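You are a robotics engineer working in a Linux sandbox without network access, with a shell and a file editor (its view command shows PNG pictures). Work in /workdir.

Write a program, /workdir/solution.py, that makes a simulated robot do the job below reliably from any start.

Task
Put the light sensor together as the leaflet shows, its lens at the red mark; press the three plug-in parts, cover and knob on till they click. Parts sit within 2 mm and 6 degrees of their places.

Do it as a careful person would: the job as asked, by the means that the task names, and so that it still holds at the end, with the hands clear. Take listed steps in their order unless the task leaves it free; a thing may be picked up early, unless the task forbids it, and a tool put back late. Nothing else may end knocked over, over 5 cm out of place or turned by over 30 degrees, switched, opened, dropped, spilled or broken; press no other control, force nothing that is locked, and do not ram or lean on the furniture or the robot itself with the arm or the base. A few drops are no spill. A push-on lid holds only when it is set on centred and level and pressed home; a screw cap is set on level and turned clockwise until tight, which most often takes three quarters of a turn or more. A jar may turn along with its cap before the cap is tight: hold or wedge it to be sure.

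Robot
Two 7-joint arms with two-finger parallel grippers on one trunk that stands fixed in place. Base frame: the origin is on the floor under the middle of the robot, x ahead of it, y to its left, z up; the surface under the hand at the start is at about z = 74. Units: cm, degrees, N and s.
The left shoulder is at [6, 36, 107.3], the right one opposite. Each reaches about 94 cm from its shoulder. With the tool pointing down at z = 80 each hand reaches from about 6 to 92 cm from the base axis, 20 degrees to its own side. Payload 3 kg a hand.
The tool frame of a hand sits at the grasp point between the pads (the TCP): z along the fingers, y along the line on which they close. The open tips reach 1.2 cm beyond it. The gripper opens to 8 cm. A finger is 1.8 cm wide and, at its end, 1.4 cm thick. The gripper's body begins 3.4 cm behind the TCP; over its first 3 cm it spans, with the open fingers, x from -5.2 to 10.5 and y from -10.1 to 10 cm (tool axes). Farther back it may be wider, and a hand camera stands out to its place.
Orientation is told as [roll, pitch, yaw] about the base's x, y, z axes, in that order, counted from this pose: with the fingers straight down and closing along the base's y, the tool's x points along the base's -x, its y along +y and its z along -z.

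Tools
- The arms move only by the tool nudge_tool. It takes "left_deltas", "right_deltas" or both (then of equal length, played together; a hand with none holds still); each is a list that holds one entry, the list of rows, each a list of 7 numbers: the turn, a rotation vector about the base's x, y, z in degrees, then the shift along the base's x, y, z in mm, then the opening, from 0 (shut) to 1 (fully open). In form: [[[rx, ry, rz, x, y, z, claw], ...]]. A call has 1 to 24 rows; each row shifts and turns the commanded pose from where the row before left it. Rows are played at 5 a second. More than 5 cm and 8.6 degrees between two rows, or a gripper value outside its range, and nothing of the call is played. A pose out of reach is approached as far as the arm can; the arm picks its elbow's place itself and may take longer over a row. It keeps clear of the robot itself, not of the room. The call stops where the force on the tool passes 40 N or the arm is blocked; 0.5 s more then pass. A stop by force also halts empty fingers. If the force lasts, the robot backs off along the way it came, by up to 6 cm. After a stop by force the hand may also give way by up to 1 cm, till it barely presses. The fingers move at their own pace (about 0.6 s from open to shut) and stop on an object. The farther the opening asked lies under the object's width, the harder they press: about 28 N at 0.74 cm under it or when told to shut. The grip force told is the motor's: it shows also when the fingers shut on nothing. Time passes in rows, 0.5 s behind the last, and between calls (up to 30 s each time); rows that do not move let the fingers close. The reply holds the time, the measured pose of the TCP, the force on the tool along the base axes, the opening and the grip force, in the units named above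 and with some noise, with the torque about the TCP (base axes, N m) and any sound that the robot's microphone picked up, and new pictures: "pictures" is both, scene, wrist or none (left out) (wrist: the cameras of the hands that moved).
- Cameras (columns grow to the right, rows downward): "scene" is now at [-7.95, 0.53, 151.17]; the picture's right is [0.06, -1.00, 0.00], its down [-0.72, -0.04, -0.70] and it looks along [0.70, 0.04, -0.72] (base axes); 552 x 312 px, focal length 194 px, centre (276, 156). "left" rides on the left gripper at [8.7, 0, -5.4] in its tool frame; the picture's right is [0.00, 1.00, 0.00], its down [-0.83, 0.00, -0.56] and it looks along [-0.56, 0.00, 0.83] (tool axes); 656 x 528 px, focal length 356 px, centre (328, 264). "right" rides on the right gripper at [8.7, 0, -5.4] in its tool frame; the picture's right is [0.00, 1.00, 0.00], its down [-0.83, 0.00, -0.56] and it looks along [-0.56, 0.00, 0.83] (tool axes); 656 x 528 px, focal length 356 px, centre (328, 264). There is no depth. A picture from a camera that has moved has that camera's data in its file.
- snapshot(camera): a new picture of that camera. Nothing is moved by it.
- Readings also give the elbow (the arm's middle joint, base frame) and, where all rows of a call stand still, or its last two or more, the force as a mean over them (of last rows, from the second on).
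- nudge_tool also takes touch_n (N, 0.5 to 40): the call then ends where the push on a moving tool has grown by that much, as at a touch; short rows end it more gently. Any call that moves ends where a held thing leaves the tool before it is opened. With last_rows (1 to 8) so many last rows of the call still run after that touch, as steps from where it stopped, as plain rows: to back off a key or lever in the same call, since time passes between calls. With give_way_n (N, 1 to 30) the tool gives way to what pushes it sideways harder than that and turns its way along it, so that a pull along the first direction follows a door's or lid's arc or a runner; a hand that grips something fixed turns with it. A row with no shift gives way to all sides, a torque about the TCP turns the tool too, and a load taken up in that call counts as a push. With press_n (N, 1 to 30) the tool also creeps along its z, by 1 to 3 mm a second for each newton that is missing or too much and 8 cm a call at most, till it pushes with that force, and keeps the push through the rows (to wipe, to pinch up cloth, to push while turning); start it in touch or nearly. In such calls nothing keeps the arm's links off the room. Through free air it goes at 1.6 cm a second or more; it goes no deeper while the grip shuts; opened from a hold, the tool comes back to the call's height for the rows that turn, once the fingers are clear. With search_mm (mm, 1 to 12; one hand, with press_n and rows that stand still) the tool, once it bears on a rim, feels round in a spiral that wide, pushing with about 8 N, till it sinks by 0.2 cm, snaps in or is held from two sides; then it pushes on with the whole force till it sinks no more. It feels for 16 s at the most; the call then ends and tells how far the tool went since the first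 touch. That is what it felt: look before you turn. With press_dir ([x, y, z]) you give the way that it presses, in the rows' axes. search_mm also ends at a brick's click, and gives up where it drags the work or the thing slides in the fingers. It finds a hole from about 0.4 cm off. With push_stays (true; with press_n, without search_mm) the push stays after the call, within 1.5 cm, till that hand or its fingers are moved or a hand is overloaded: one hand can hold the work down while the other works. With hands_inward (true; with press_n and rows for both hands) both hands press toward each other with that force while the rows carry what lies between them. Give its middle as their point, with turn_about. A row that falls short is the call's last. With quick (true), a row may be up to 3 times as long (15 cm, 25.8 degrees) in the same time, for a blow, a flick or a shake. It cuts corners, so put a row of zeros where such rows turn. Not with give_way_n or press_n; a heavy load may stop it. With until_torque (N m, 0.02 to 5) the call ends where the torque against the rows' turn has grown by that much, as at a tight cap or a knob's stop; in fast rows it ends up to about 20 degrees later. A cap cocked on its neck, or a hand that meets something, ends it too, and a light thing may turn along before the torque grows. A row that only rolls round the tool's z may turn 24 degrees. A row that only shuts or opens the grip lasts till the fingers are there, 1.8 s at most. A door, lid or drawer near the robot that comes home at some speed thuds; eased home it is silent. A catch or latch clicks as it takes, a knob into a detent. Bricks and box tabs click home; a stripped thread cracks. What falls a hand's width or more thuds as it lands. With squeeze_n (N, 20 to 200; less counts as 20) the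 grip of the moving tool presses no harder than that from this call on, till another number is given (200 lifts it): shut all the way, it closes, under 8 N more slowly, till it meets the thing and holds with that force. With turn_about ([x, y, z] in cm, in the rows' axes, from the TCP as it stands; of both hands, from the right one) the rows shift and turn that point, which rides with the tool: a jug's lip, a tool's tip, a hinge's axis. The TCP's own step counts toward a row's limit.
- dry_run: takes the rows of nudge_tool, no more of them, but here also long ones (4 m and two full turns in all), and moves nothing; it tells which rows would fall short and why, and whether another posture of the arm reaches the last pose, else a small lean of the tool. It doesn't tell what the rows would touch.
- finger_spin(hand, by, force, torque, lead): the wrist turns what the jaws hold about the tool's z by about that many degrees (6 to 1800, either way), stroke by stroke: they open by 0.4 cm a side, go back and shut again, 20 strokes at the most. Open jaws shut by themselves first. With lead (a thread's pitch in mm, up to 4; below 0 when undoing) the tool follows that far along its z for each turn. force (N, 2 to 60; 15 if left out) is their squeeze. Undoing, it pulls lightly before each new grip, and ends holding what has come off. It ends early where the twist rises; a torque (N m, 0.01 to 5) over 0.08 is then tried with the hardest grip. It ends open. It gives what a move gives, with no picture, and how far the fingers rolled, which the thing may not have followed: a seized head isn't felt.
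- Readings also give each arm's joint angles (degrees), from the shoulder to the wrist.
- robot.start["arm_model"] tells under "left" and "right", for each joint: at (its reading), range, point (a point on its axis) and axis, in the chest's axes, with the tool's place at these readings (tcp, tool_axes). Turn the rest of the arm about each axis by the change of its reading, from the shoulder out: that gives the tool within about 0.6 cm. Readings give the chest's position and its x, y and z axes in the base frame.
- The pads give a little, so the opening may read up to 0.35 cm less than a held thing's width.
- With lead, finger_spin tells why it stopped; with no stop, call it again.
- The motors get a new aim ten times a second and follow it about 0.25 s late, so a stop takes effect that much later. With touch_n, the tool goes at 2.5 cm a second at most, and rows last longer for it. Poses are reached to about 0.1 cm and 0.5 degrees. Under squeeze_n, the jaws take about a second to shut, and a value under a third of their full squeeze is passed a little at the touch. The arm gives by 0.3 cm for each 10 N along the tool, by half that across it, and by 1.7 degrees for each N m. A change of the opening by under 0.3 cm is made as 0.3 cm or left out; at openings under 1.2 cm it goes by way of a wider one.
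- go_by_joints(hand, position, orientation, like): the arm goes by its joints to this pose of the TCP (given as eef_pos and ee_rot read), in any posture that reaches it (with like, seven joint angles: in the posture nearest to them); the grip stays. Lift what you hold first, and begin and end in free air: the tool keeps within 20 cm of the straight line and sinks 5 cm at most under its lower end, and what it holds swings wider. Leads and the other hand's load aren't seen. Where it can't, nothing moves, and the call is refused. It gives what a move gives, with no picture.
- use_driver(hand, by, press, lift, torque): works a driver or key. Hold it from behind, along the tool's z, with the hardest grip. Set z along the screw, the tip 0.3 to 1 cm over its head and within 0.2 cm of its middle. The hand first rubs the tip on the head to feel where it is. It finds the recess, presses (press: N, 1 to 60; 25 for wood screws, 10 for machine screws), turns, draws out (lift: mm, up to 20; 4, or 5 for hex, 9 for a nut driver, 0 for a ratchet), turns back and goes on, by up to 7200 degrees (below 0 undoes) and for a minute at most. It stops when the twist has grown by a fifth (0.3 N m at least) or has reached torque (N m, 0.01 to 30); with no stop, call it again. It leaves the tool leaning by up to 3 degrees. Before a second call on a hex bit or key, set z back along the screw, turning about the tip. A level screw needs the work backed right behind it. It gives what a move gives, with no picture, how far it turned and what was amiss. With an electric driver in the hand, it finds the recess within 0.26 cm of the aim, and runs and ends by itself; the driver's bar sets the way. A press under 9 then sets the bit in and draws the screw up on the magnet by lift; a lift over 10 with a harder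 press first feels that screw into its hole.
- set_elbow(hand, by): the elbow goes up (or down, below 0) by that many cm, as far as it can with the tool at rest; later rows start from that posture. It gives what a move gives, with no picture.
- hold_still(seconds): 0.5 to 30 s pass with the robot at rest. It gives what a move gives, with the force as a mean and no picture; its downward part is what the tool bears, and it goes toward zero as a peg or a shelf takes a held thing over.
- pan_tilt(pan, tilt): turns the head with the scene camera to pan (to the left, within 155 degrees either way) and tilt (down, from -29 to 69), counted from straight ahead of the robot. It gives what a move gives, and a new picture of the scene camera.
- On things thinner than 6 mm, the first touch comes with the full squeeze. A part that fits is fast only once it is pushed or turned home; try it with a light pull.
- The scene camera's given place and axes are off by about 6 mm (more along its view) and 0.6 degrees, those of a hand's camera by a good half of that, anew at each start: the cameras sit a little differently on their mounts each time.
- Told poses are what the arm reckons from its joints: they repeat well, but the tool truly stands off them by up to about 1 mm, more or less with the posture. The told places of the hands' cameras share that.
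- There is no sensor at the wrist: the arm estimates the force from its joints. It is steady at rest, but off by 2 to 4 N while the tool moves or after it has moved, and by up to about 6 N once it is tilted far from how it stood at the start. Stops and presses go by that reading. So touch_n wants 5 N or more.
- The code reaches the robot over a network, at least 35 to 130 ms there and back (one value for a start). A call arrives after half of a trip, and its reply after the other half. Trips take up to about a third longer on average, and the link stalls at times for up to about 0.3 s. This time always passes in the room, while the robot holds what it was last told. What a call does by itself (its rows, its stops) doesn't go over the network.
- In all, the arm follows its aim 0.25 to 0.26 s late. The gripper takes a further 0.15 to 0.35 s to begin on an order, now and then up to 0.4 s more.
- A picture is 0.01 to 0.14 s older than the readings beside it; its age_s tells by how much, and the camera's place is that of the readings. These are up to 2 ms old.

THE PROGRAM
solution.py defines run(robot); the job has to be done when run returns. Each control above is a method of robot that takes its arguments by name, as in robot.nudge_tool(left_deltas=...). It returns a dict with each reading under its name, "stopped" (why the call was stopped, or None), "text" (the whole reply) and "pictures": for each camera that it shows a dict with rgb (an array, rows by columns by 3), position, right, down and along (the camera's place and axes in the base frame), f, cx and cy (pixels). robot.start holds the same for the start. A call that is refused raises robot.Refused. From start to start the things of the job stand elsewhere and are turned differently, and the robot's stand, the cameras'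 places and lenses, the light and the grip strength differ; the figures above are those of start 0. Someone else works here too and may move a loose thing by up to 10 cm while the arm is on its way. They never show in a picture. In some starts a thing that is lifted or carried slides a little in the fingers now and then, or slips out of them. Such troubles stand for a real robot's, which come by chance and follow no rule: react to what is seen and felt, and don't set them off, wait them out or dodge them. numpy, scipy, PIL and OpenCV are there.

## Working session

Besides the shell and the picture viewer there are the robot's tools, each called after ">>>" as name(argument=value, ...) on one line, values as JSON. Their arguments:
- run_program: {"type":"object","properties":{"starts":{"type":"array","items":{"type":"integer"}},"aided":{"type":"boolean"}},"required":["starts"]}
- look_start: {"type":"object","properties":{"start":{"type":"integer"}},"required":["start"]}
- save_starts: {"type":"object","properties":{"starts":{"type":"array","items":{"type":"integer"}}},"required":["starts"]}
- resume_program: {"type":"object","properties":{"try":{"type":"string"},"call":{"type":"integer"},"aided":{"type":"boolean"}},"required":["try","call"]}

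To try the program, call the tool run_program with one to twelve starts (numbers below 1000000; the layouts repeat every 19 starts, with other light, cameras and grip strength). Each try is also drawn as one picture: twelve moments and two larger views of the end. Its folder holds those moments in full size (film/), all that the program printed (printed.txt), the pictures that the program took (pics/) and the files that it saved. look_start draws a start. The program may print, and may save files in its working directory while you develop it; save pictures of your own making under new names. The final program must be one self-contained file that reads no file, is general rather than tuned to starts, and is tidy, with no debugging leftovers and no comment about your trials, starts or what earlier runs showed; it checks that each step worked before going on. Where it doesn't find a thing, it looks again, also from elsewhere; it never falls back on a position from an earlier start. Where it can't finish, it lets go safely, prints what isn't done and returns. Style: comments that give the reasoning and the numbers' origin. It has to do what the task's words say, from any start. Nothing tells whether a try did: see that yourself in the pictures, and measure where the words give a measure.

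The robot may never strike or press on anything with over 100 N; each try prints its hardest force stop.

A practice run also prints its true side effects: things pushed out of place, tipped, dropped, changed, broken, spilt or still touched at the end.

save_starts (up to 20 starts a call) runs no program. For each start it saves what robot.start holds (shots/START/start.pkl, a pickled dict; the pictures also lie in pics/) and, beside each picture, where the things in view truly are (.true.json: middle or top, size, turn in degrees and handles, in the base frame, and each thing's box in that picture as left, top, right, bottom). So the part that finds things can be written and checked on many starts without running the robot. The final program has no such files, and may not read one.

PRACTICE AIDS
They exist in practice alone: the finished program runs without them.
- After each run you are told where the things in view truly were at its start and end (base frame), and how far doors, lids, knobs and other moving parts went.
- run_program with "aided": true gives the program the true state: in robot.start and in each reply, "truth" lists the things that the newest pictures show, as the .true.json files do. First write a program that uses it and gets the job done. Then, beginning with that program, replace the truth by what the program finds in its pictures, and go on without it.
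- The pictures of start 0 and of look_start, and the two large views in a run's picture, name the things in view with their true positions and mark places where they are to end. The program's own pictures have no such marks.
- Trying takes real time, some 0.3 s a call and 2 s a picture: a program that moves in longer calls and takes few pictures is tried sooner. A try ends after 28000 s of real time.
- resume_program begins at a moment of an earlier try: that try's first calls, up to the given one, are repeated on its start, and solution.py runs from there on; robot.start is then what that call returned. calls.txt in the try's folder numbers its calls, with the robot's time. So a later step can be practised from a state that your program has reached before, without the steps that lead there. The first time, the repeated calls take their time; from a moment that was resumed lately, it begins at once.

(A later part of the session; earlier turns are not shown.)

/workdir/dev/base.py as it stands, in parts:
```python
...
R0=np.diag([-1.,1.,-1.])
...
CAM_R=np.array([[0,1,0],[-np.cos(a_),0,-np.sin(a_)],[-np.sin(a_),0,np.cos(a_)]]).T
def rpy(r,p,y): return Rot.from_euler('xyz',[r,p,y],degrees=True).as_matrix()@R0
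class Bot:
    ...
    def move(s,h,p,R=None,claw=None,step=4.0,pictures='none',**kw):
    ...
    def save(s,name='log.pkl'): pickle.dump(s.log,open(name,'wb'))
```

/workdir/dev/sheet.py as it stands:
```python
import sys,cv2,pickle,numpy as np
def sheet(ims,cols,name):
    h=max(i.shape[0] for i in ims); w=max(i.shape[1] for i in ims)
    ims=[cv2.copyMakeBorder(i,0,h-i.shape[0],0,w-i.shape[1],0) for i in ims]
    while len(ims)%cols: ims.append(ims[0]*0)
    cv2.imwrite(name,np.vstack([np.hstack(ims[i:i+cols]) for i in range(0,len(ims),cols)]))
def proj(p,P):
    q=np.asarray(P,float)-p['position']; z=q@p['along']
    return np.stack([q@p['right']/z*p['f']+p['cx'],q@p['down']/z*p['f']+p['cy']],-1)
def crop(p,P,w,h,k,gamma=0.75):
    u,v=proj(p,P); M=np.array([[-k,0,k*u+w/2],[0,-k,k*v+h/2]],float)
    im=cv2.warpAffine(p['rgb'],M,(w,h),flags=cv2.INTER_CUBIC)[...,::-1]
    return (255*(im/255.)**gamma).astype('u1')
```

View /workdir/v/a.png

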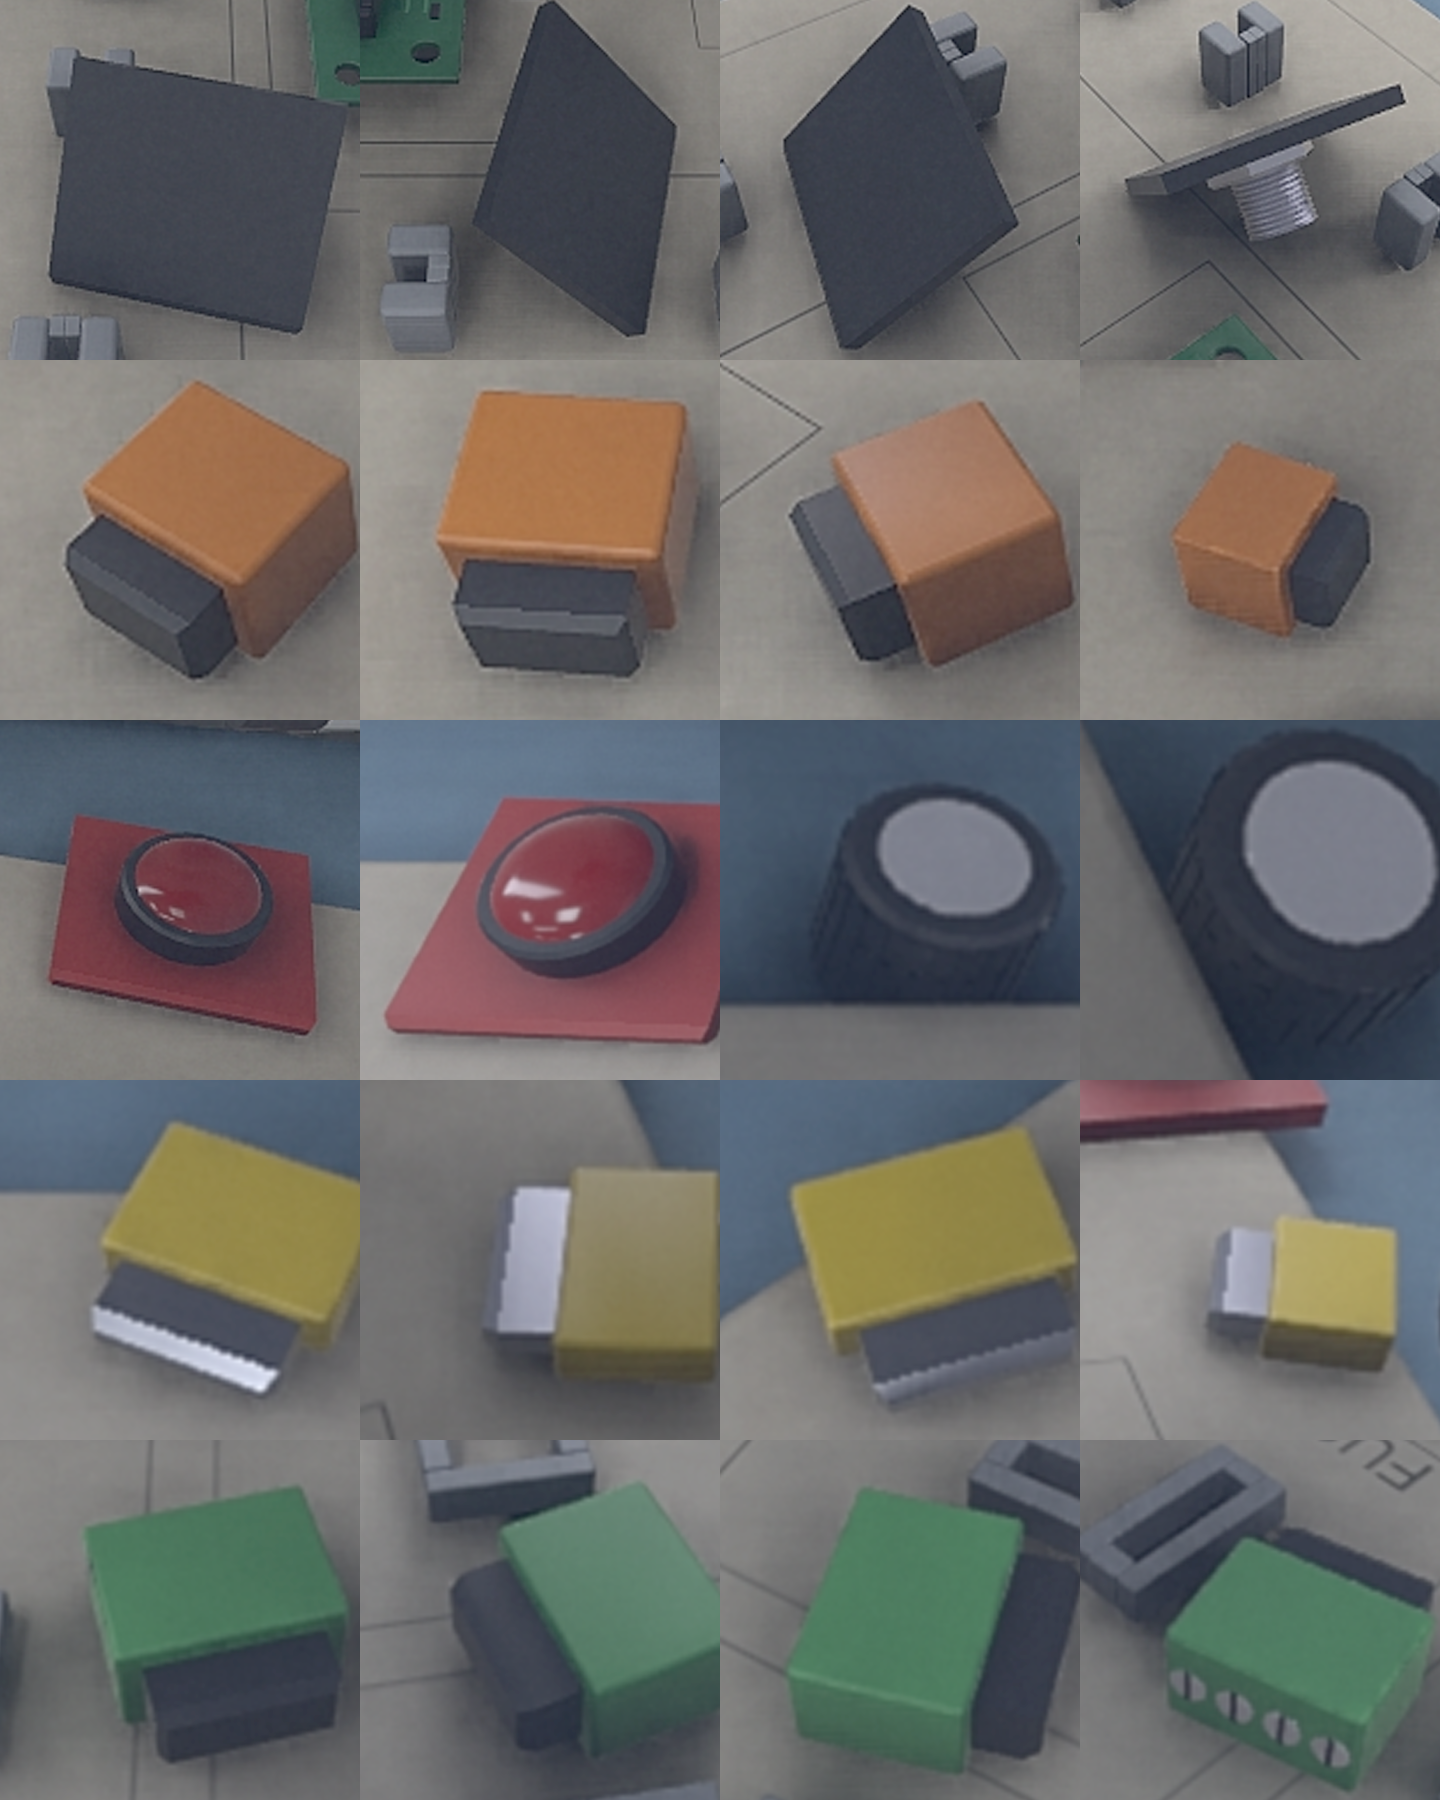

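View /workdir/v/b.png

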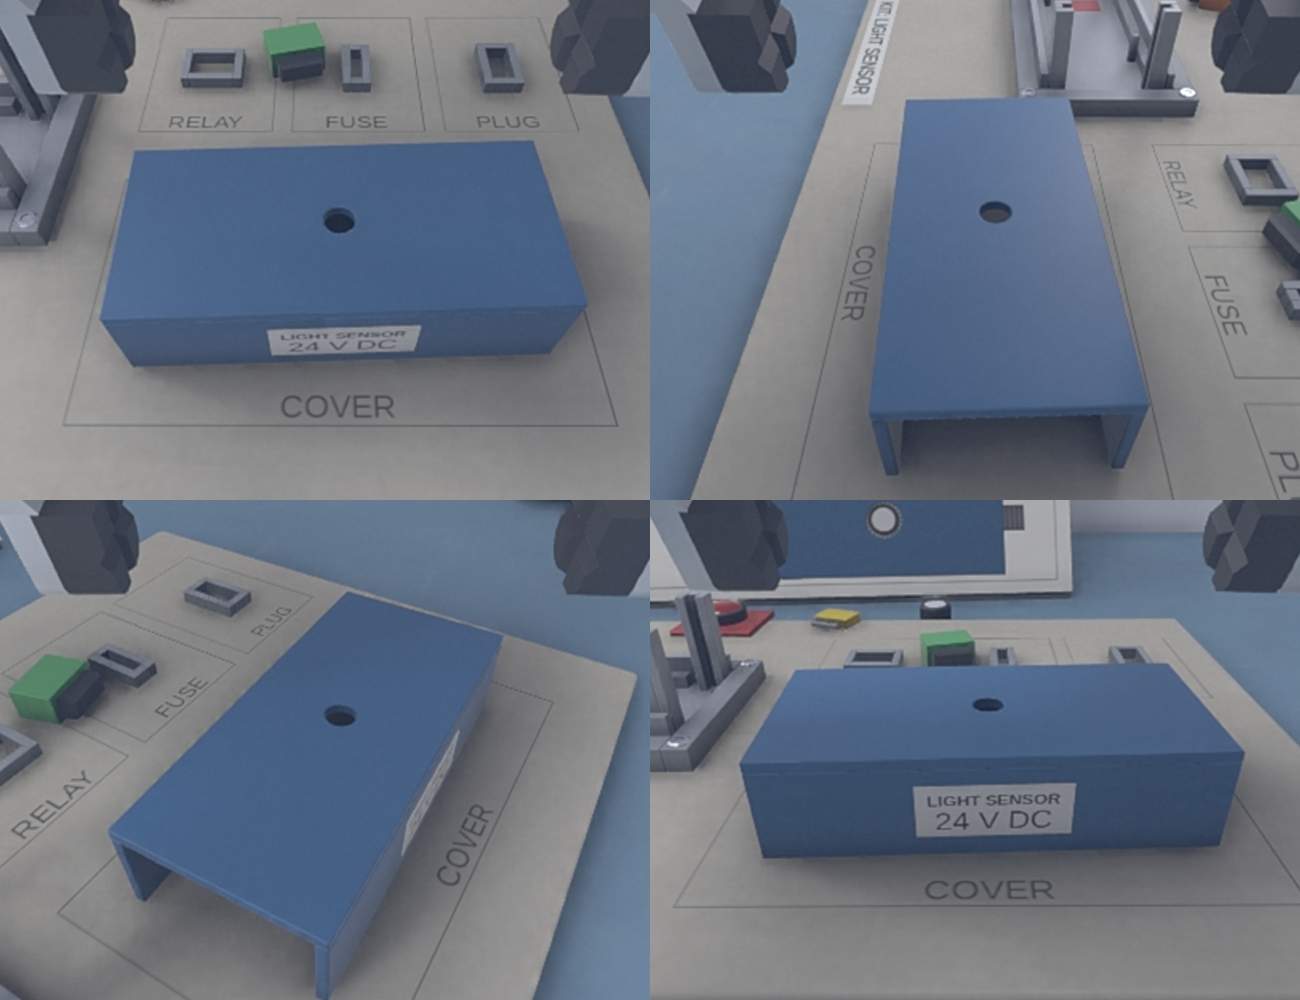

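```bash
cd /workdir; cat > dev/ba.py <<'E'
import sys; sys.path.insert(0,'dev')
from sheet import *
from scipy.optimize import least_squares
from scipy.spatial.transform import Rotation as Rot
L=pickle.load(open('runs/003_start0/log.pkl','rb'))
sift=cv2.SIFT_create(contrastThreshold=0.01)
def axes(p): return np.array([p['right'],p['down'],p['along']]).T
for hand in ('left','right'):
    V=[p for p in L if p['cam']==hand and p['tag']!='hand']
    F=[]
    for p in V:
        g=cv2.cvtColor(p['rgb'],cv2.COLOR_RGB2GRAY); m=np.ones_like(g); m[360:,:215]=0; m[360:,440:]=0
        g2=cv2.resize(g,None,fx=2,fy=2,interpolation=cv2.INTER_CUBIC)
        k,d=sift.detectAndCompute(g,m); F.append((np.array([x.pt for x in k])-0.25+0.5,d))
    M=[]
    for i in range(len(V)):
        for j in range(i):
            mm=cv2.BFMatcher().knnMatch(F[i][1],F[j][1],k=2)
            for a,b in mm:
                if a.distance<0.65*b.distance: M.append((i,j,*F[i][0][a.queryIdx],*F[j][0][a.trainIdx]))
    M=np.array(M); I=M[:,0].astype(int); J=M[:,1].astype(int)
    C=np.array([p['position'] for p in V]); A=np.array([axes(p) for p in V])
    def res(x,full=False):
        Ac=A@Rot.from_rotvec(x[3:6],degrees=True).as_matrix(); Cc=C+A@x[:3]; f=355.7*(1+x[6])
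        def ray(K,uv):
            n=(uv-[328,264])/f; n=n*(1+x[7]*(n**2).sum(1))[:,None]
            d=np.einsum('nij,nj->ni',Ac[K],np.c_[n,np.ones(len(n))]); return d/np.linalg.norm(d,axis=1)[:,None]
        a=ray(I,M[:,2:4]); b=ray(J,M[:,4:6]); t=Cc[J]-Cc[I]; n=np.cross(a,b); nn=np.linalg.norm(n,axis=1)
        s=(np.cross(t,b)*n).sum(1)/nn**2
        r=(t*n).sum(1)/nn/np.maximum(s,5)*356
        return (r,Cc[I]+a*s[:,None]) if full else r
    r,P=res(np.zeros(8),True); k=(abs(r)<20)&(P[:,2]>72)&(P[:,2]<90); M=M[k];I=I[k];J=J[k]
    for free in (6,8):
        x=np.zeros(free)
        for sc in (5,1,.5):
            x=least_squares(lambda x:res(np.r_[x,np.zeros(8-free)]),x,loss='cauchy',f_scale=sc).x
        r,P=res(np.r_[x,np.zeros(8-free)],True); print(hand,len(M),x.round(4),np.median(abs(r)), np.median(P[abs(P[:,2]-74.8)<.3,2]))
E
python3 dev/ba.py
```

```text
left 967 [ 0.2001  0.0406 -0.3137  0.0736 -0.072  -0.4183] 0.5342484919246593 74.84469094361222
left 967 [ 0.2104  0.0255 -0.319   0.0184 -0.1131 -0.3973  0.0029  0.0062] 0.5103408210954942 74.84450658244575
right 555 [ 0.3824  0.0933 -0.4207 -0.0954  0.1566 -0.2635] 0.5429150920943818 74.82990344311874
right 555 [ 0.3965  0.0977 -0.5274 -0.0793  0.0943 -0.2467  0.0027 -0.011 ] 0.4091448980005258 74.83219971991055
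```

```bash
cd /workdir; cat > dev/ortho.py <<'E'
import sys; sys.path.insert(0,'dev')
from sheet import *
from scipy.spatial.transform import Rotation as Rot
L=pickle.load(open('runs/003_start0/log.pkl','rb'))
CAL={'left':[0.2001,0.0406,-0.3137,0.0736,-0.072,-0.4183],'right':[0.3824,0.0933,-0.4207,-0.0954,0.1566,-0.2635]}
for p in L:
    x=np.array(CAL[p['cam']]); A=np.array([p['right'],p['down'],p['along']]).T
    p['position']=p['position']+A@x[:3]; A=A@Rot.from_rotvec(x[3:],degrees=True).as_matrix(); p['right'],p['down'],p['along']=A.T
def ortho(p,O,U,V,ur,vr,k,step=1):
    us=np.arange(ur[0],ur[1],1/k); vs=np.arange(vr[1],vr[0],-1/k)
    P=np.array(O,float)+us[None,:,None]*np.array(U)+vs[:,None,None]*np.array(V)
    uv=(proj(p,P)-0.5).astype('f4'); im=cv2.remap(p['rgb'],uv[...,0],uv[...,1],cv2.INTER_CUBIC)[...,::-1]
    im=(255*(im/255.)**.7).astype('u1')
    return im
if __name__=='__main__':
    sheet([ortho(L[9],[69,-1,78.6],[0,-1,0],[1,0,0],(-7,7),(-3.5,3.5),80),ortho(L[9],[69,-1,75.0],[0,-1,0],[1,0,0],(-7,7),(-3.5,3.5),80),
       ortho(L[16],[73.5,11.5,75.76],[0,-1,0],[1,0,0],(-7,7),(-2.5,2.5),80)],1,'v/a.png')
E
python3 dev/ortho.py
```

```text
(no output)
```

View /workdir/v/a.png

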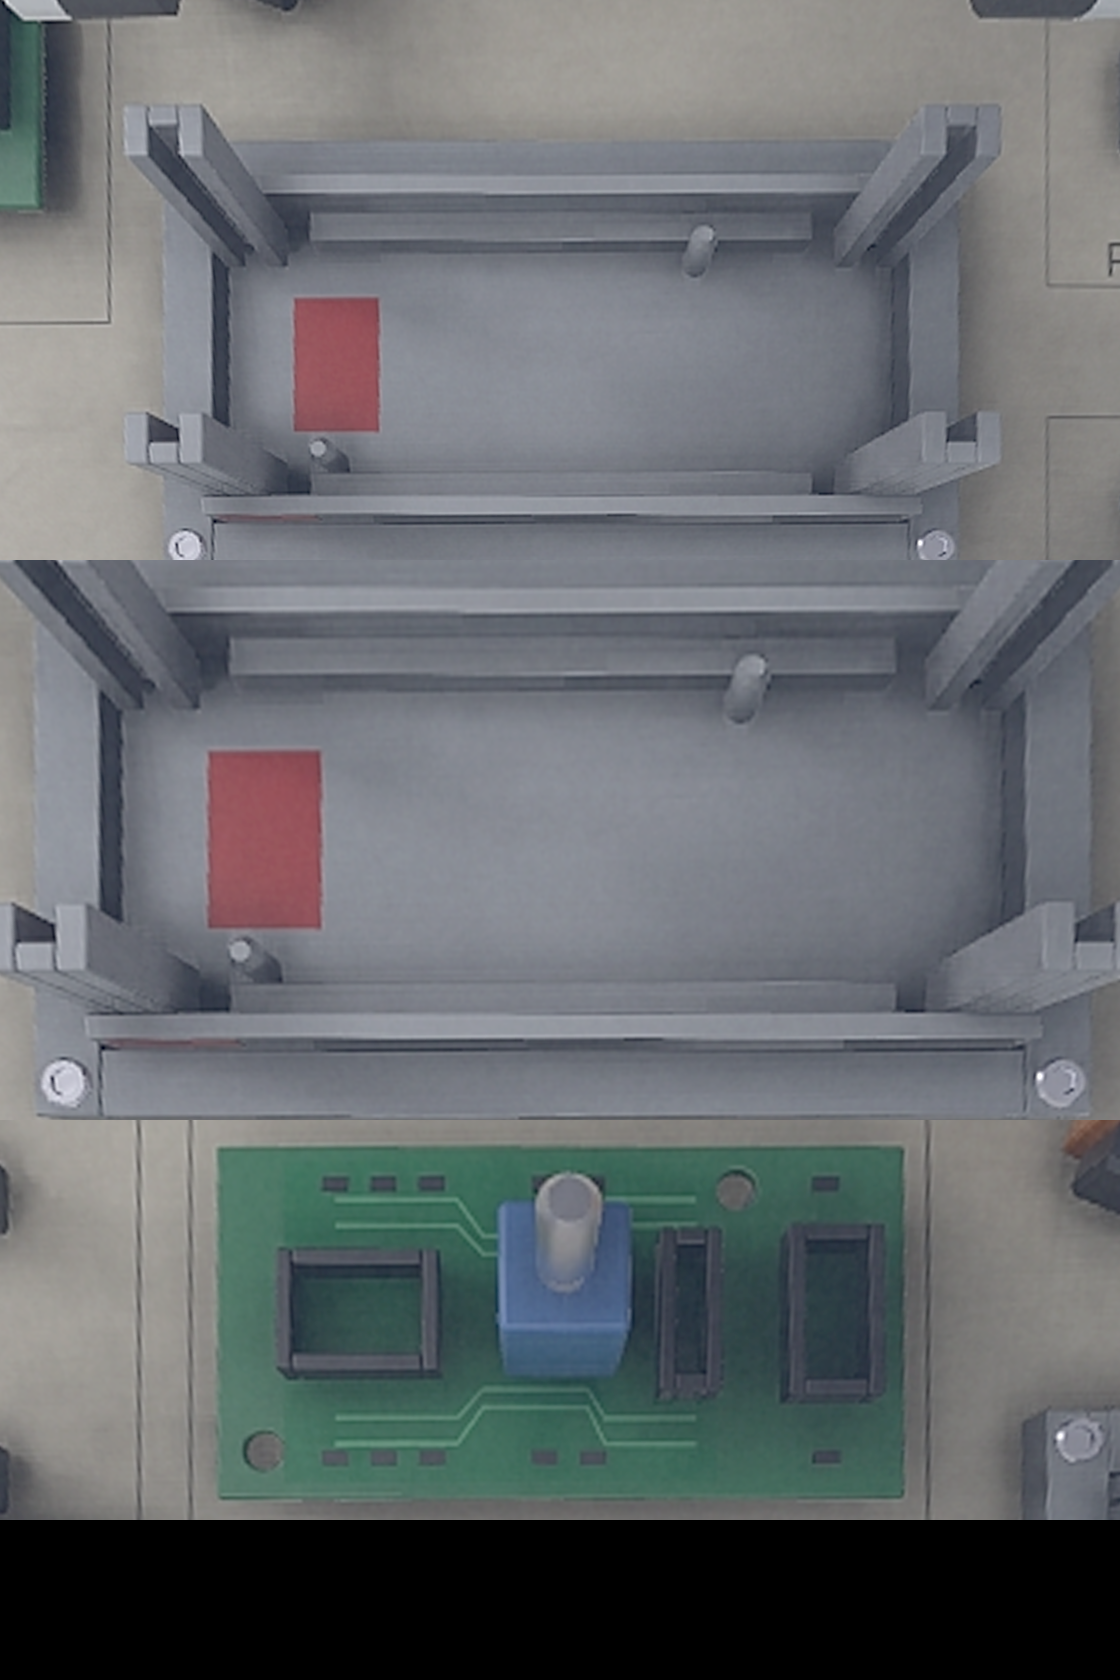

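```bash
cd /workdir; python3 -c "
import sys; sys.path.insert(0,'dev')
from sheet import *
from base import *
np.set_printoptions(precision=3,suppress=True)
L=pickle.load(open('runs/003_start0/log.pkl','rb'))
def mount(p,r,h):
    R=rpy(*r[h+'_ee_rot']); A=np.array([p['right'],p['down'],p['along']]).T
    return np.r_[R.T@(p['position']-np.array(r[h+'_eef_pos'])),Rot.from_matrix(CAM_R.T@R.T@A).as_rotvec(degrees=True)]
for h in ('left','right'):
    m=np.array([mount(p,p['reading'],h) for p in L if p['cam']==h]); print(h,m.mean(0),m.std(0))
for s in range(6):
    d=pickle.load(open(f'shots/{s}/start.pkl','rb'))
    print([mount(d['pictures'][h],d,h) for h in ('left','right')])
print(L[5]['reading'].keys())
"
python3 - <<'E'
import sys; sys.path.insert(0,'/workdir/dev')
import os; os.chdir('/workdir')
from ortho import *
L2=pickle.load(open('runs/002_start0/log.pkl','rb'))
p=L2[7]; x=np.array(CAL['left']); A=np.array([p['right'],p['down'],p['along']]).T
p['position']=p['position']+A@x[:3]; A=A@Rot.from_rotvec(x[3:],degrees=True).as_matrix(); p['right'],p['down'],p['along']=A.T
sheet([ortho(p,[69,-1,74.8],[0,-1,0],[1,0,0],(-26,26),(-12,12),25), ortho(L[5],np.array(L[5]['reading']['left_eef_pos'])+[0,.88,0],[1,0,0],[0,0,1],(-5,5),(-2,4),80)],1,'v/a.png')
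E
```

```text
Traceback (most recent call last):
  File "<string>", line 11, in <module>
    m=np.array([mount(p,p['reading'],h) for p in L if p['cam']==h]); print(h,m.mean(0),m.std(0))
                ~~~~~^^^^^^^^^^^^^^^^^^
  File "<string>", line 8, in mount
    R=rpy(*r[h+'_ee_rot']); A=np.array([p['right'],p['down'],p['along']]).T
           ~^^^^^^^^^^^^^
KeyError: 'left_ee_rot'
Traceback (most recent call last):
  File "<stdin>", line 7, in <module>
KeyError: 'left_eef_pos'
```

View /workdir/v/a.png

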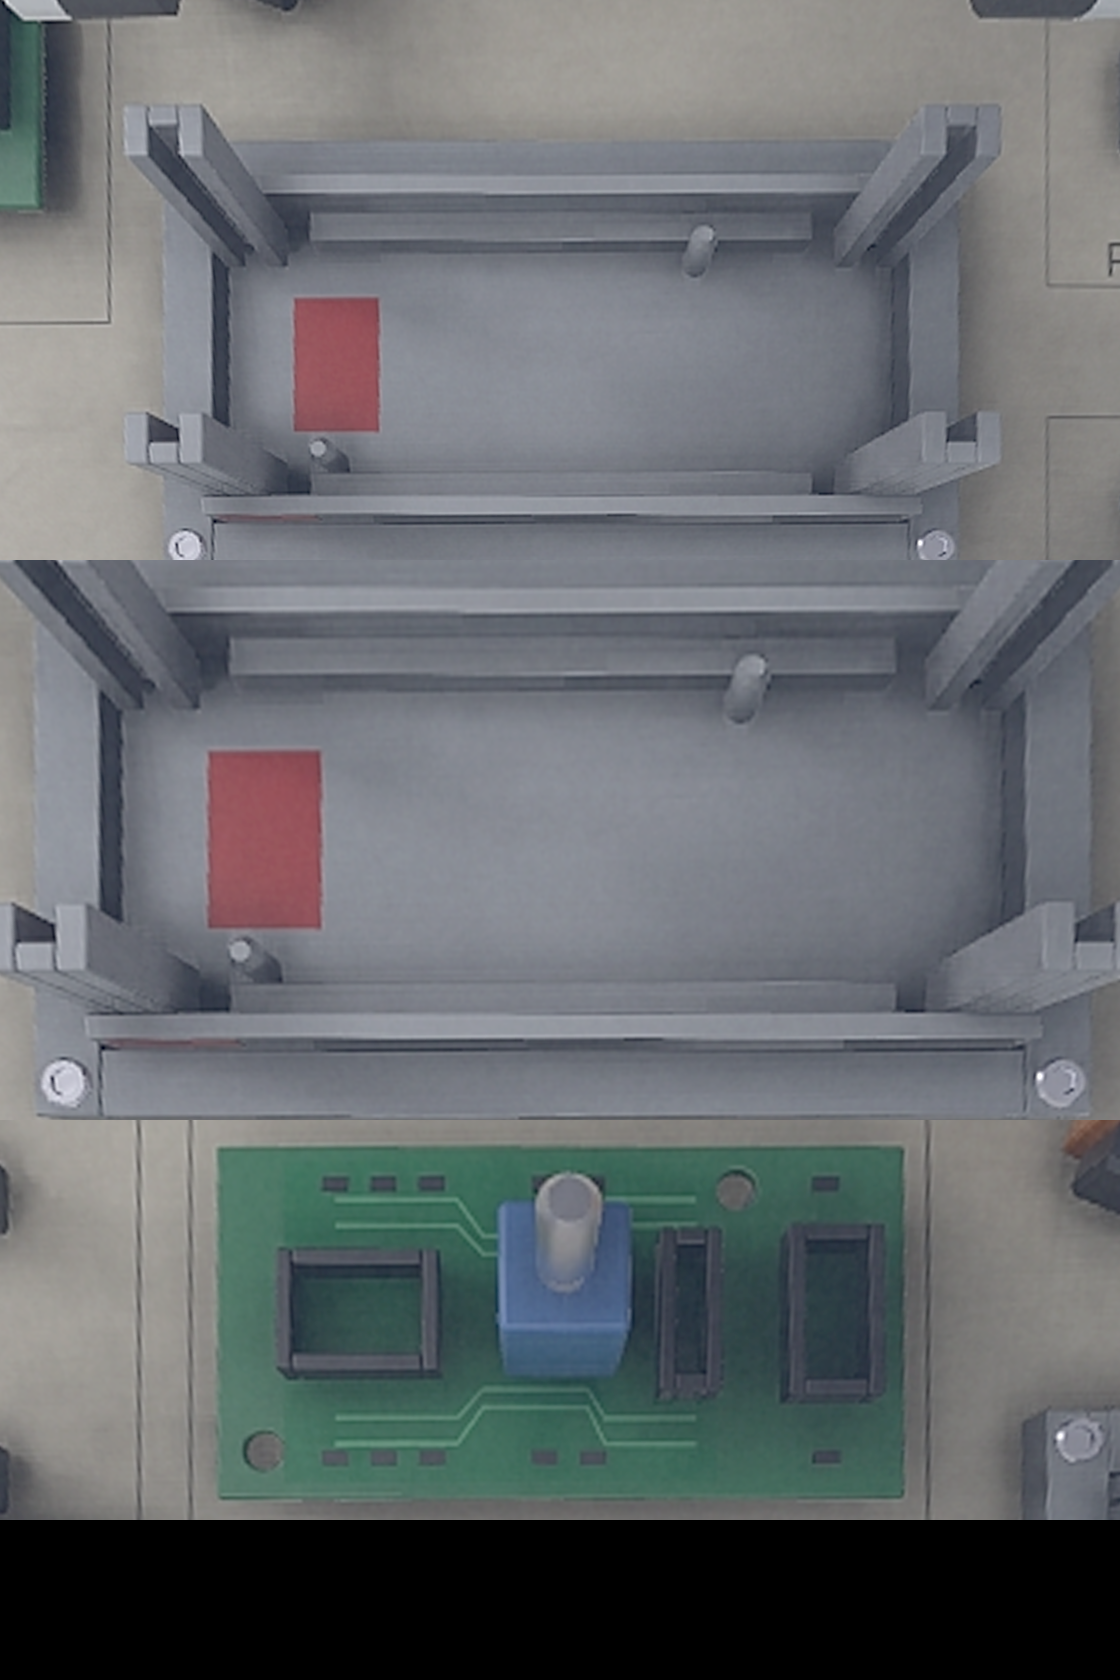

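```bash
cd /workdir; cat > dev/kin0.py <<'E'
class Kin:
    def __init__(s,start,h):
        m=start['arm_model'][h]; ax=np.array(start['chest axes']).T; c=np.array(start['chest position'])
        s.at=np.array(m['at']); s.lo,s.hi=np.array(m['range']).T
        s.pt=np.array(m['point'])@ax.T+c; s.ax=np.array(m['axis'])@ax.T; s.ax/=np.linalg.norm(s.ax,axis=1)[:,None]
        s.tcp=ax@np.array(m['tcp'])+c; s.R=Rot.from_matrix(ax@np.array(m['tool_axes']).T).as_matrix()
        s.K=np.array([np.cross(np.eye(3),a) for a in s.ax])
    def fk(s,q):
        q=np.atleast_2d(q); n=len(q); a=np.radians(q-s.at); R=np.tile(np.eye(3),(n,1,1)); t=np.zeros((n,3)); P=[];A=[]
        for j in range(7):
            P.append(R@s.pt[j]+t); A.append(R@s.ax[j])
            R=R@(np.eye(3)+np.sin(a[:,j])[:,None,None]*s.K[j]+(1-np.cos(a[:,j]))[:,None,None]*(s.K[j]@s.K[j]))
            t=P[-1]-R@s.pt[j]
        return R@s.tcp+t,R@s.R,np.stack(P,1),np.stack(A,1)
    def ik(s,p,R,q,it=60,pull=0.1):
        q=np.array(q,float); mid=(s.lo+s.hi)/2; half=(s.hi-s.lo)/2
        for i in range(it):
            tp,tR,P,A=s.fk(q)
            e=np.c_[(p-tp)/30,Rot.from_matrix(R@tR.transpose(0,2,1)).as_rotvec()]
            J=np.concatenate([np.cross(A,tp[:,None]-P)/30,A],2).transpose(0,2,1)
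            Ji=J.transpose(0,2,1)@np.linalg.inv(J@J.transpose(0,2,1)+1e-3*np.eye(6))
            z=-pull*((q-mid)/half)**3*(i<it-8)
            d=z+(Ji@(e-(J@z[...,None])[...,0])[...,None])[...,0]
            d*=np.minimum(1,0.4/(abs(d).max(1)+1e-9))[:,None]
            q=np.clip(q+np.degrees(d),s.lo+3,s.hi-3)
        return q,np.linalg.norm(e,axis=1)
def to_rpy(R): return [float(x) for x in Rot.from_matrix(R@R0).as_euler('xyz',degrees=True)]
def frame(z,x):
    z=np.array(z,float); z/=np.linalg.norm(z); x=np.array(x,float); x-=z*(x@z); x/=np.linalg.norm(x); return np.array([x,np.cross(z,x),z]).T
E
cat > dev/e3.py <<'E'
def run(robot):
    np.set_printoptions(precision=2,suppress=True,linewidth=200)
    b=Bot(robot); K={h:Kin(robot.start,h) for h in('left','right')}; rng=np.random.default_rng(0)
    def go(h,p,R):
        k=K[h]; q0=np.array(b.last[h+'_joint angles'])
        q,e=k.ik(np.array(p),R,np.r_[[q0],rng.uniform(k.lo,k.hi,(60,7))*.6+.4*q0],pull=.5)
        c=(((q-(k.lo+k.hi)/2)/(k.hi-k.lo)*2)**6).sum(1)+100*e+1e-3*abs(q-q0).sum(1); i=c.argmin()
        t=b.last['t']
        try: b.last=robot.go_by_joints(hand=h,position=[float(x) for x in p],orientation=to_rpy(R),like=[float(x) for x in q[i]])
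        except robot.Refused as ex: print('refused',ex); return
        f=k.fk(b.last[h+'_joint angles'])
        print(h,'want',q[i],'got',b.last[h+'_joint angles'],round(b.last['t']-t,1),b.last['stopped'],np.array(b.last[h+'_eef_pos'])-p,f[0][0]-b.last[h+'_eef_pos'])
    def still(h,tag,pics='wrist'):
        r=robot.nudge_tool(left_deltas=[[[0]*6+[b.claw['left']]]*2],right_deltas=[[[0]*6+[b.claw['right']]]*2],pictures=pics); b.last=r
        for c,p in r['pictures'].items():
            p=dict(p); p.update(tag=tag,cam=c,reading={k:v for k,v in r.items() if k!='pictures'}); b.log.append(p)
    c=np.array([48,0,92.])
    for name,ang,xl,xr in [('same outer',55,[0,0,-1],[0,0,-1]),('cross',55,[0,0,-1],[-1,0,0]),('same inner',58,[0,0,-1],[0,0,1]),('same outer',47,[0,0,-1],[0,0,-1]),('opp',80,[-1,0,0],[-1,0,0])]:
        s,co=np.sin(np.radians(ang)),np.cos(np.radians(ang))
        Rl=frame([0,-s,-co],xl); Rr=frame([0,s,-co],xr); print('=====',name,ang)
        go('left',c-12*Rl[:,2],Rl); go('right',c-12*Rr[:,2],Rr)
        b.move('left',c,Rl,claw=.2)
        d=robot.dry_run(right_deltas=[[[0,0,0,*[float(x) for x in Rr[:,2]*10],1]]*12]); print({k:v for k,v in d.items() if k!='pictures'})
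        for back in (5,3,2,1,0.3):
            b.move('right',c-back*Rr[:,2],Rr,claw=1,step=1)
            print(back,b.last['right_eef_pos']-(c-back*Rr[:,2]),b.last['left_eef_pos']-c,b.last['right_force'],b.last['right_joint angles'],b.last['text'].split('head pan')[1][15:] if 'head pan' in b.last['text'] else '')
            if back==3: still('right',name)
        b.move('right',c-2.5*Rr[:,2],Rr,claw=1,step=1);b.move('right',c-2.5*Rr[:,2],Rr,claw=.2,step=1)
        print('shut',b.last['right_grip_width'],b.last['right_eef_pos']-(c-2.5*Rr[:,2]),b.last['right_force'])
        b.move('right',c-20*Rr[:,2],Rr,claw=1); b.move('left',c-20*Rl[:,2],Rl)
    b.save()
E
cat dev/base.py dev/kin0.py dev/e3.py > solution.py
```

```text
(no output)
```

>>> run_program(starts=[0], aided=true)

```text
start 0: the program ran to its end; ended at 101 s after 70 calls; force stops 0; side effects: none; picture: runs/004_start0/film.png
truly, at the start (base frame, cm): lens panel middle [79.0, -3.2, 75.2], turned 179.0 degrees; socket panel middle [69.7, 17.8, 75.7], turned -12.0 degrees; circuit board middle [73.5, 11.5, 77.7], turned -90.0 degrees; relay middle [76.1, 3.7, 75.5], turned 68.0 degrees; blade fuse middle [79.0, -8.7, 75.1], turned -117.0 degrees; terminal plug middle [73.9, -14.6, 75.3], turned -165.0 degrees; sensor cover middle [64.5, -16.0, 76.1], turned -88.0 degrees; trimmer knob middle [80.9, -13.6, 74.6], turned 179.0 degrees; yellow cloth middle [61.6, -48.0, 75.7], its own corners [[71.7, -45.4, 74.8], [69.6, -53.5, 74.1], [56.4, -51.5, 74.1], [56.7, -37.9, 74.1]], 29% lying open; sensor base middle [69.0, -1.0, 76.7], turned -90.0 degrees; sensor kit board middle [69.0, -1.0, 75.1], turned -90.0 degrees; grey t-shirt middle [65.7, 46.7, 78.4], its own corners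 (two of the hem, then the upper outer ends) [[66.6, 37.3, 74.4], [63.8, 47.7, 74.2], [78.6, 38.6, 75.2], [59.8, 39.8, 74.1]], the middle of its top edge [69.0, 57.7, 74.4], 12% lying open
truly, at the end (base frame, cm): lens panel middle [79.0, -3.2, 75.2], turned 179.0 degrees; socket panel middle [69.7, 17.8, 75.7], turned -12.0 degrees; circuit board middle [73.5, 11.5, 77.7], turned -90.0 degrees; relay middle [76.1, 3.7, 75.5], turned 68.0 degrees; blade fuse middle [79.0, -8.7, 75.1], turned -117.0 degrees; terminal plug middle [73.9, -14.6, 75.3], turned -165.0 degrees; sensor cover middle [64.5, -16.0, 76.1], turned -88.0 degrees; trimmer knob middle [80.9, -13.6, 74.6], turned 179.0 degrees; sensor base middle [69.0, -1.0, 76.7], turned -90.0 degrees; sensor kit board middle [69.0, -1.0, 75.1], turned -90.0 degrees; grey t-shirt middle [65.7, 46.7, 78.4], its own corners (two of the hem, then the upper outer ends) [[66.6, 37.3, 74.4], [63.8, 47.7, 74.2], [78.6, 38.6, 75.2], [59.8, 39.8, 74.1]], the middle of its top edge [69.0, 57.7, 74.4], 12% lying open; yellow cloth middle [61.6, -48.0, 75.7], its own corners [[71.7, -45.4, 74.8], [69.6, -53.5, 74.1], [56.4, -51.5, 74.1], [56.7, -37.9, 74.1]], 29% lying open
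.8]
2 [-0.1  0.  -0. ] [ 0.03 -0.02 -0.03] [0.9, 1.0, 0.0] [9.8, 8.5, 24.1, 136.2, 80.5, 35.2, -126.2] 5.8]
1 [ 0.02  0.05 -0.  ] [ 0.03 -0.01 -0.03] [1.9, 0.9, -0.7] [6.4, 10.6, 28.6, 135.1, 80.7, 33.3, -126.8] 5.8]
0.3 [ 0.   -0.08 -0.01] [ 0.04  0.01 -0.06] [1.4, 0.1, -0.4] [6.8, 11.7, 28.7, 134.6, 81.5, 32.5, -127.5] 5.8]
shut 1.59 [ 0.02  0.02 -0.09] [0.5, 2.3, -3.1]
===== opp 80
left want [  9.7   11.74  -2.02 142.71  92.77  78.03 -64.02] got [12.2, 11.9, -4.7, 142.8, 93.2, 78.7, -64.1] 2.0 None [-0.01  0.03 -0.03] [ 0.    0.05 -0.04]
right want [ -8.37  12.21  16.29 142.69  91.02  74.65 -64.12] got [-5.6, 12.1, 13.4, 142.6, 91.2, 75.2, -64.0] 2.1 None [ 0.05 -0.02  0.02] [ 0.02 -0.04 -0.01]
{'stopped': None, 'text': 'every row is in reach', 'every row is in reach': '', 'truth': [{'name': 'socket panel', 'centre': [69.7, 17.8, 75.7], 'size': [1.6, 3.9, 3.4], 'yaw': -12.0, 'tilt': 41, 'foot_top_z': [73.9, 77.5]}, {'name': 'circuit board', 'centre': [73.5, 11.5, 77.7], 'size': [8.6, 4.4, 4.2], 'yaw': -90.0, 'tilt': 0, 'foot_top_z': [75.6, 79.8]}, {'name': 'terminal plug', 'centre': [73.9, -14.6, 75.3], 'size': [1.1, 2.0, 2.1], 'yaw': -165.0, 'tilt': 90, 'foot_top_z': [74.8, 75.9]}, {'name': 'sensor cover', 'centre': [64.5, -16.0, 76.1], 'size': [11.0, 5.2, 2.7], 'yaw': -88.0, 'tilt': 0, 'foot_top_z': [74.8, 77.5]}, {'name': 'sensor base', 'centre': [69.0, -1.0, 76.7], 'size': [11.0, 5.2, 3.8], 'yaw': -90.0, 'tilt': 0, 'foot_top_z': [74.8, 78.6]}, {'name': 'sensor kit board', 'centre': [69.0, -1.0, 75.1], 'size': [50.0, 22.0, 2.2], 'yaw': -90.0, 'tilt': 0, 'foot_top_z': [74.0, 76.2]}, {'name': 'yellow cloth', 'centre': [61.6, -48.0, 75.7], 'corners': [[56.8, -57.1, 74.1], [69.6, -53.5, 74.1], [71.7, -45.4, 74.8], [56.7, -37.9, 74.1]], 'top_z': 79.5, 'own_corners': [[71.7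, -45.4, 74.8], [69.6, -53.5, 74.1], [56.4, -51.5, 74.1], [56.7, -37.9, 74.1]], 'lies_open': 0.29}]}
5 [-0.05 -0.04 -0.09] [0.05 0.07 0.03] [-1.1, 2.6, -0.7] [-0.2, 16.4, 17.9, 139.2, 99.2, 69.3, -65.8] 5.8]
3 [ 0.02  0.05 -0.02] [0.04 0.07 0.03] [-1.8, 4.9, -1.1] [-0.9, 17.9, 21.6, 137.9, 101.8, 66.6, -66.4] 5.8]
2 [ 0.01 -0.04 -0.02] [ 0.   -0.03 -0.02] [-1.4, 4.6, 0.3] [-0.3, 19.0, 22.0, 136.9, 102.0, 66.5, -66.2] 5.8]
1 [ 0.04  0.02 -0.02] [-0.02 -0.05 -0.01] [-0.9, 3.2, -0.1] [0.6, 19.6, 22.5, 136.1, 103.0, 65.1, -66.8] 5.8]
0.3 [ 0.04 -0.04  0.13] [-0.02 -0.05 -0.02] [-0.1, 2.4, -0.3] [1.1, 20.0, 22.9, 135.6, 103.7, 64.5, -66.8] 5.8]
shut 1.82 [-0.07  0.22  0.4 ] [-3.4, 6.8, 10.2]
```

```bash
cd /workdir; cut -c1-420 runs/004_start0/printed.txt
```

```text
===== same outer 55
left want [  19.52   -3.58   -0.1   143.37   78.12   52.13 -129.52] got [18.7, -3.6, 0.7, 143.5, 78.3, 52.1, -129.9] 4.3 None [-0.04  0.03 -0.03] [-0.    0.01 -0.04]
right want [   5.67   -3.67   13.63  143.33   78.67   52.88 -129.68] got [9.3, -3.7, 10.3, 143.5, 78.7, 52.4, -129.6] 4.2 None [-0.05  0.07  0.02] [-0.07  0.03 -0.08]
{'stopped': None, 'text': 'every row is in reach', 'every row is in reach': '', 'truth': [{'name': 'lens panel', 'centre': [79.0, -3.2, 75.2], 'size': [0.9, 3.9, 3.4], 'yaw': 179.0, 'tilt': 90, 'foot_top_z': [74.8, 75.7]}, {'name': 'socket panel', 'centre': [69.7, 17.8, 75.7], 'size': [1.6, 3.9, 3.4], 'yaw': -12.0, 'tilt': 41, 'foot_top_z': [73.9, 77.5]}, {'name': 'circuit board', 'centre': [73.5, 11.5, 77.7], 'size'
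5 [ 0.07 -0.03 -0.02] [ 0.01 -0.02  0.04] [-1.4, 0.7, -0.8] [13.2, 5.4, 14.2, 138.8, 86.2, 45.8, -134.1] 5.8]
3 [-0.02 -0.01 -0.01] [ 0.01 -0.01  0.04] [-1.4, 1.0, -0.8] [14.5, 7.9, 15.3, 137.5, 89.2, 43.5, -135.6] 5.8]
2 [ 0.01  0.01 -0.07] [ 0.   -0.01  0.04] [-1.6, 1.2, -1.0] [14.9, 9.5, 15.7, 136.5, 90.6, 43.0, -136.8] 5.8]
1 [-0.01  0.04  0.02] [ 0.   -0.03  0.05] [-1.7, 0.8, -1.0] [15.6, 10.8, 16.2, 135.4, 90.6, 42.0, -136.8] 5.8]
0.3 [ 0.06 -0.08  0.01] [-0.01 -0.02  0.05] [-0.6, 1.7, -1.0] [16.0, 11.7, 16.5, 134.9, 91.8, 41.1, -137.4] 5.8]
shut 1.63 [ 0.   -0.05 -0.05] [-1.2, 2.1, -0.2]
===== cross 55
left want [  22.41   -3.59   -2.96  143.38   78.01   51.98 -129.49] got [18.0, -3.6, 1.3, 143.4, 78.3, 52.4, -129.7] 1.1 None [-0.02 -0.01  0.03] [ 0.01  0.03 -0.  ]
right want [  5.07  -3.67  14.22 143.32  78.69  52.91 -39.68] got [3.9, -3.8, 15.4, 143.4, 78.8, 53.0, -39.6] 2.9 None [-0.04 -0.02  0.04] [-0.01  0.03 -0.01]
{'stopped': None, 'text': 'every row is in reach', 'every row is in reach': '', 'truth': [{'name': 'socket panel', 'centre': [69.7, 17.8, 75.7], 'size': [1.6, 3.9, 3.4], 'yaw': -12.0, 'tilt': 41, 'foot_top_z': [73.9, 77.5]}, {'name': 'circuit board', 'centre': [73.5, 11.5, 77.7], 'size': [8.6, 4.4, 4.2], 'yaw': -90.0, 'tilt': 0, 'foot_top_z': [75.6, 79.8]}, {'name': 'sensor cover', 'centre': [64.5, -16.0, 76.1], 'siz
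5 [ 0.02  0.04 -0.04] [0.03 0.02 0.01] [0.7, 0.3, 0.6] [8.2, 5.5, 19.5, 139.0, 86.7, 45.1, -44.3] 5.8]
3 [ 0.   -0.02  0.03] [0.03 0.04 0.01] [-1.4, 1.9, -0.5] [9.4, 8.2, 20.4, 137.4, 88.5, 43.2, -45.6] 5.8]
2 [ 0.13 -0.09  0.04] [0.05 0.12 0.05] [0.0, -2.0, -0.2] [9.9, 9.7, 20.8, 136.4, 89.5, 42.3, -46.2] 5.8]
1 [-0.01 -0.22  0.1 ] [ 0.05  0.35 -0.07] [-1.1, -6.2, 2.4] [10.3, 10.8, 21.2, 135.9, 90.9, 41.6, -47.4] 5.8]
0.3 [ 0.11 -0.34  0.26] [ 0.2   0.74 -0.29] [-3.7, -15.4, 9.0] [10.6, 11.7, 21.3, 135.1, 91.2, 41.3, -47.9] 5.8]
shut 1.56 [-0.01  0.09  0.11] [-0.9, 1.2, -0.2]
===== same inner 58
left want [  22.52   -2.41   -4.66  143.64   80.77   54.68 -133.15] got [20.6, -2.3, -2.7, 143.7, 81.1, 54.6, -133.3] 1.2 None [ 0.03 -0.05 -0.05] [-0.03  0.05 -0.07]
right want [  3.72  -2.46  14.04 143.61  81.25  55.36  46.73] got [2.9, -2.5, 14.8, 143.6, 81.4, 55.4, 46.8] 2.8 None [ 0.04 -0.02  0.02] [ 0.01 -0.    0.03]
{'stopped': None, 'text': 'every row is in reach', 'every row is in reach': '', 'truth': [{'name': 'lens panel', 'centre': [79.0, -3.2, 75.2], 'size': [0.9, 3.9, 3.4], 'yaw': 179.0, 'tilt': 90, 'foot_top_z': [74.8, 75.7]}, {'name': 'socket panel', 'centre': [69.7, 17.8, 75.7], 'size': [1.6, 3.9, 3.4], 'yaw': -12.0, 'tilt': 41, 'foot_top_z': [73.9, 77.5]}, {'name': 'circuit board', 'centre': [73.5, 11.5, 77.7], 'size'
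5 [ 0.   -0.03 -0.02] [-0.04 -0.02  0.05] [-0.3, -0.1, -0.2] [7.4, 6.2, 18.9, 139.3, 89.3, 48.0, 42.3] 5.8]
3 [-0.03  0.06 -0.07] [-0.04 -0.02  0.05] [-0.3, 1.2, 0.0] [8.8, 9.0, 19.9, 137.6, 91.5, 45.8, 41.0] 5.8]
2 [-0.03  0.01 -0.01] [-0.04 -0.04  0.05] [-1.2, 1.5, 0.3] [9.4, 10.3, 20.3, 136.6, 91.4, 44.7, 41.0] 5.8]
1 [-0.02  0.02  0.03] [-0.04 -0.04  0.04] [0.0, 1.1, -1.2] [10.0, 11.6, 20.8, 135.8, 93.4, 43.9, 39.8] 5.8]
0.3 [ 0.09 -0.04 -0.02] [-0.03 -0.02  0.04] [0.3, 1.2, -0.6] [10.4, 12.7, 21.0, 135.0, 93.9, 43.3, 39.4] 5.8]
shut 1.61 [ 0.05 -0.09  0.03] [-0.9, 0.2, -0.3]
===== same outer 47
left want [  18.98   -5.85    4.49  142.32   69.35   46.3  -118.71] got [20.9, -5.9, 2.7, 142.4, 69.3, 45.9, -118.5] 1.4 None [-0.02 -0.03  0.04] [ 0.02  0.01 -0.03]
right want [  -0.8    -6.34   23.89  142.15   70.93   48.08 -119.4 ] got [4.2, -6.2, 19.0, 142.2, 70.1, 47.7, -118.7] 4.9 None [-0.02 -0.02  0.05] [-0.04  0.01 -0.04]
{'stopped': None, 'text': 'every row is in reach', 'every row is in reach': '', 'truth': [{'name': 'socket panel', 'centre': [69.7, 17.8, 75.7], 'size': [1.6, 3.9, 3.4], 'yaw': -12.0, 'tilt': 41, 'foot_top_z': [73.9, 77.5]}, {'name': 'circuit board', 'centre': [73.5, 11.5, 77.7], 'size': [8.6, 4.4, 4.2], 'yaw': -90.0, 'tilt': 0, 'foot_top_z': [75.6, 79.8]}, {'name': 'relay', 'centre': [76.1, 3.7, 75.5], 'size': [2.0,
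5 [ 0.01  0.01 -0.06] [ 0.03 -0.02 -0.03] [1.6, 1.6, -0.8] [8.1, 4.0, 22.8, 138.5, 78.2, 38.7, -124.7] 5.8]
3 [ 0.03 -0.03  0.07] [ 0.03 -0.03 -0.03] [0.3, 1.3, -0.5] [9.3, 6.9, 23.7, 136.9, 79.2, 36.0, -125.3] 5.8]
2 [-0.1  0.  -0. ] [ 0.03 -0.02 -0.03] [0.9, 1.0, 0.0] [9.8, 8.5, 24.1, 136.2, 80.5, 35.2, -126.2] 5.8]
1 [ 0.02  0.05 -0.  ] [ 0.03 -0.01 -0.03] [1.9, 0.9, -0.7] [6.4, 10.6, 28.6, 135.1, 80.7, 33.3, -126.8] 5.8]
0.3 [ 0.   -0.08 -0.01] [ 0.04  0.01 -0.06] [1.4, 0.1, -0.4] [6.8, 11.7, 28.7, 134.6, 81.5, 32.5, -127.5] 5.8]
shut 1.59 [ 0.02  0.02 -0.09] [0.5, 2.3, -3.1]
===== opp 80
left want [  9.7   11.74  -2.02 142.71  92.77  78.03 -64.02] got [12.2, 11.9, -4.7, 142.8, 93.2, 78.7, -64.1] 2.0 None [-0.01  0.03 -0.03] [ 0.    0.05 -0.04]
right want [ -8.37  12.21  16.29 142.69  91.02  74.65 -64.12] got [-5.6, 12.1, 13.4, 142.6, 91.2, 75.2, -64.0] 2.1 None [ 0.05 -0.02  0.02] [ 0.02 -0.04 -0.01]
{'stopped': None, 'text': 'every row is in reach', 'every row is in reach': '', 'truth': [{'name': 'socket panel', 'centre': [69.7, 17.8, 75.7], 'size': [1.6, 3.9, 3.4], 'yaw': -12.0, 'tilt': 41, 'foot_top_z': [73.9, 77.5]}, {'name': 'circuit board', 'centre': [73.5, 11.5, 77.7], 'size': [8.6, 4.4, 4.2], 'yaw': -90.0, 'tilt': 0, 'foot_top_z': [75.6, 79.8]}, {'name': 'terminal plug', 'centre': [73.9, -14.6, 75.3], 'si
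5 [-0.05 -0.04 -0.09] [0.05 0.07 0.03] [-1.1, 2.6, -0.7] [-0.2, 16.4, 17.9, 139.2, 99.2, 69.3, -65.8] 5.8]
3 [ 0.02  0.05 -0.02] [0.04 0.07 0.03] [-1.8, 4.9, -1.1] [-0.9, 17.9, 21.6, 137.9, 101.8, 66.6, -66.4] 5.8]
2 [ 0.01 -0.04 -0.02] [ 0.   -0.03 -0.02] [-1.4, 4.6, 0.3] [-0.3, 19.0, 22.0, 136.9, 102.0, 66.5, -66.2] 5.8]
1 [ 0.04  0.02 -0.02] [-0.02 -0.05 -0.01] [-0.9, 3.2, -0.1] [0.6, 19.6, 22.5, 136.1, 103.0, 65.1, -66.8] 5.8]
0.3 [ 0.04 -0.04  0.13] [-0.02 -0.05 -0.02] [-0.1, 2.4, -0.3] [1.1, 20.0, 22.9, 135.6, 103.7, 64.5, -66.8] 5.8]
shut 1.82 [-0.07  0.22  0.4 ] [-3.4, 6.8, 10.2]
```

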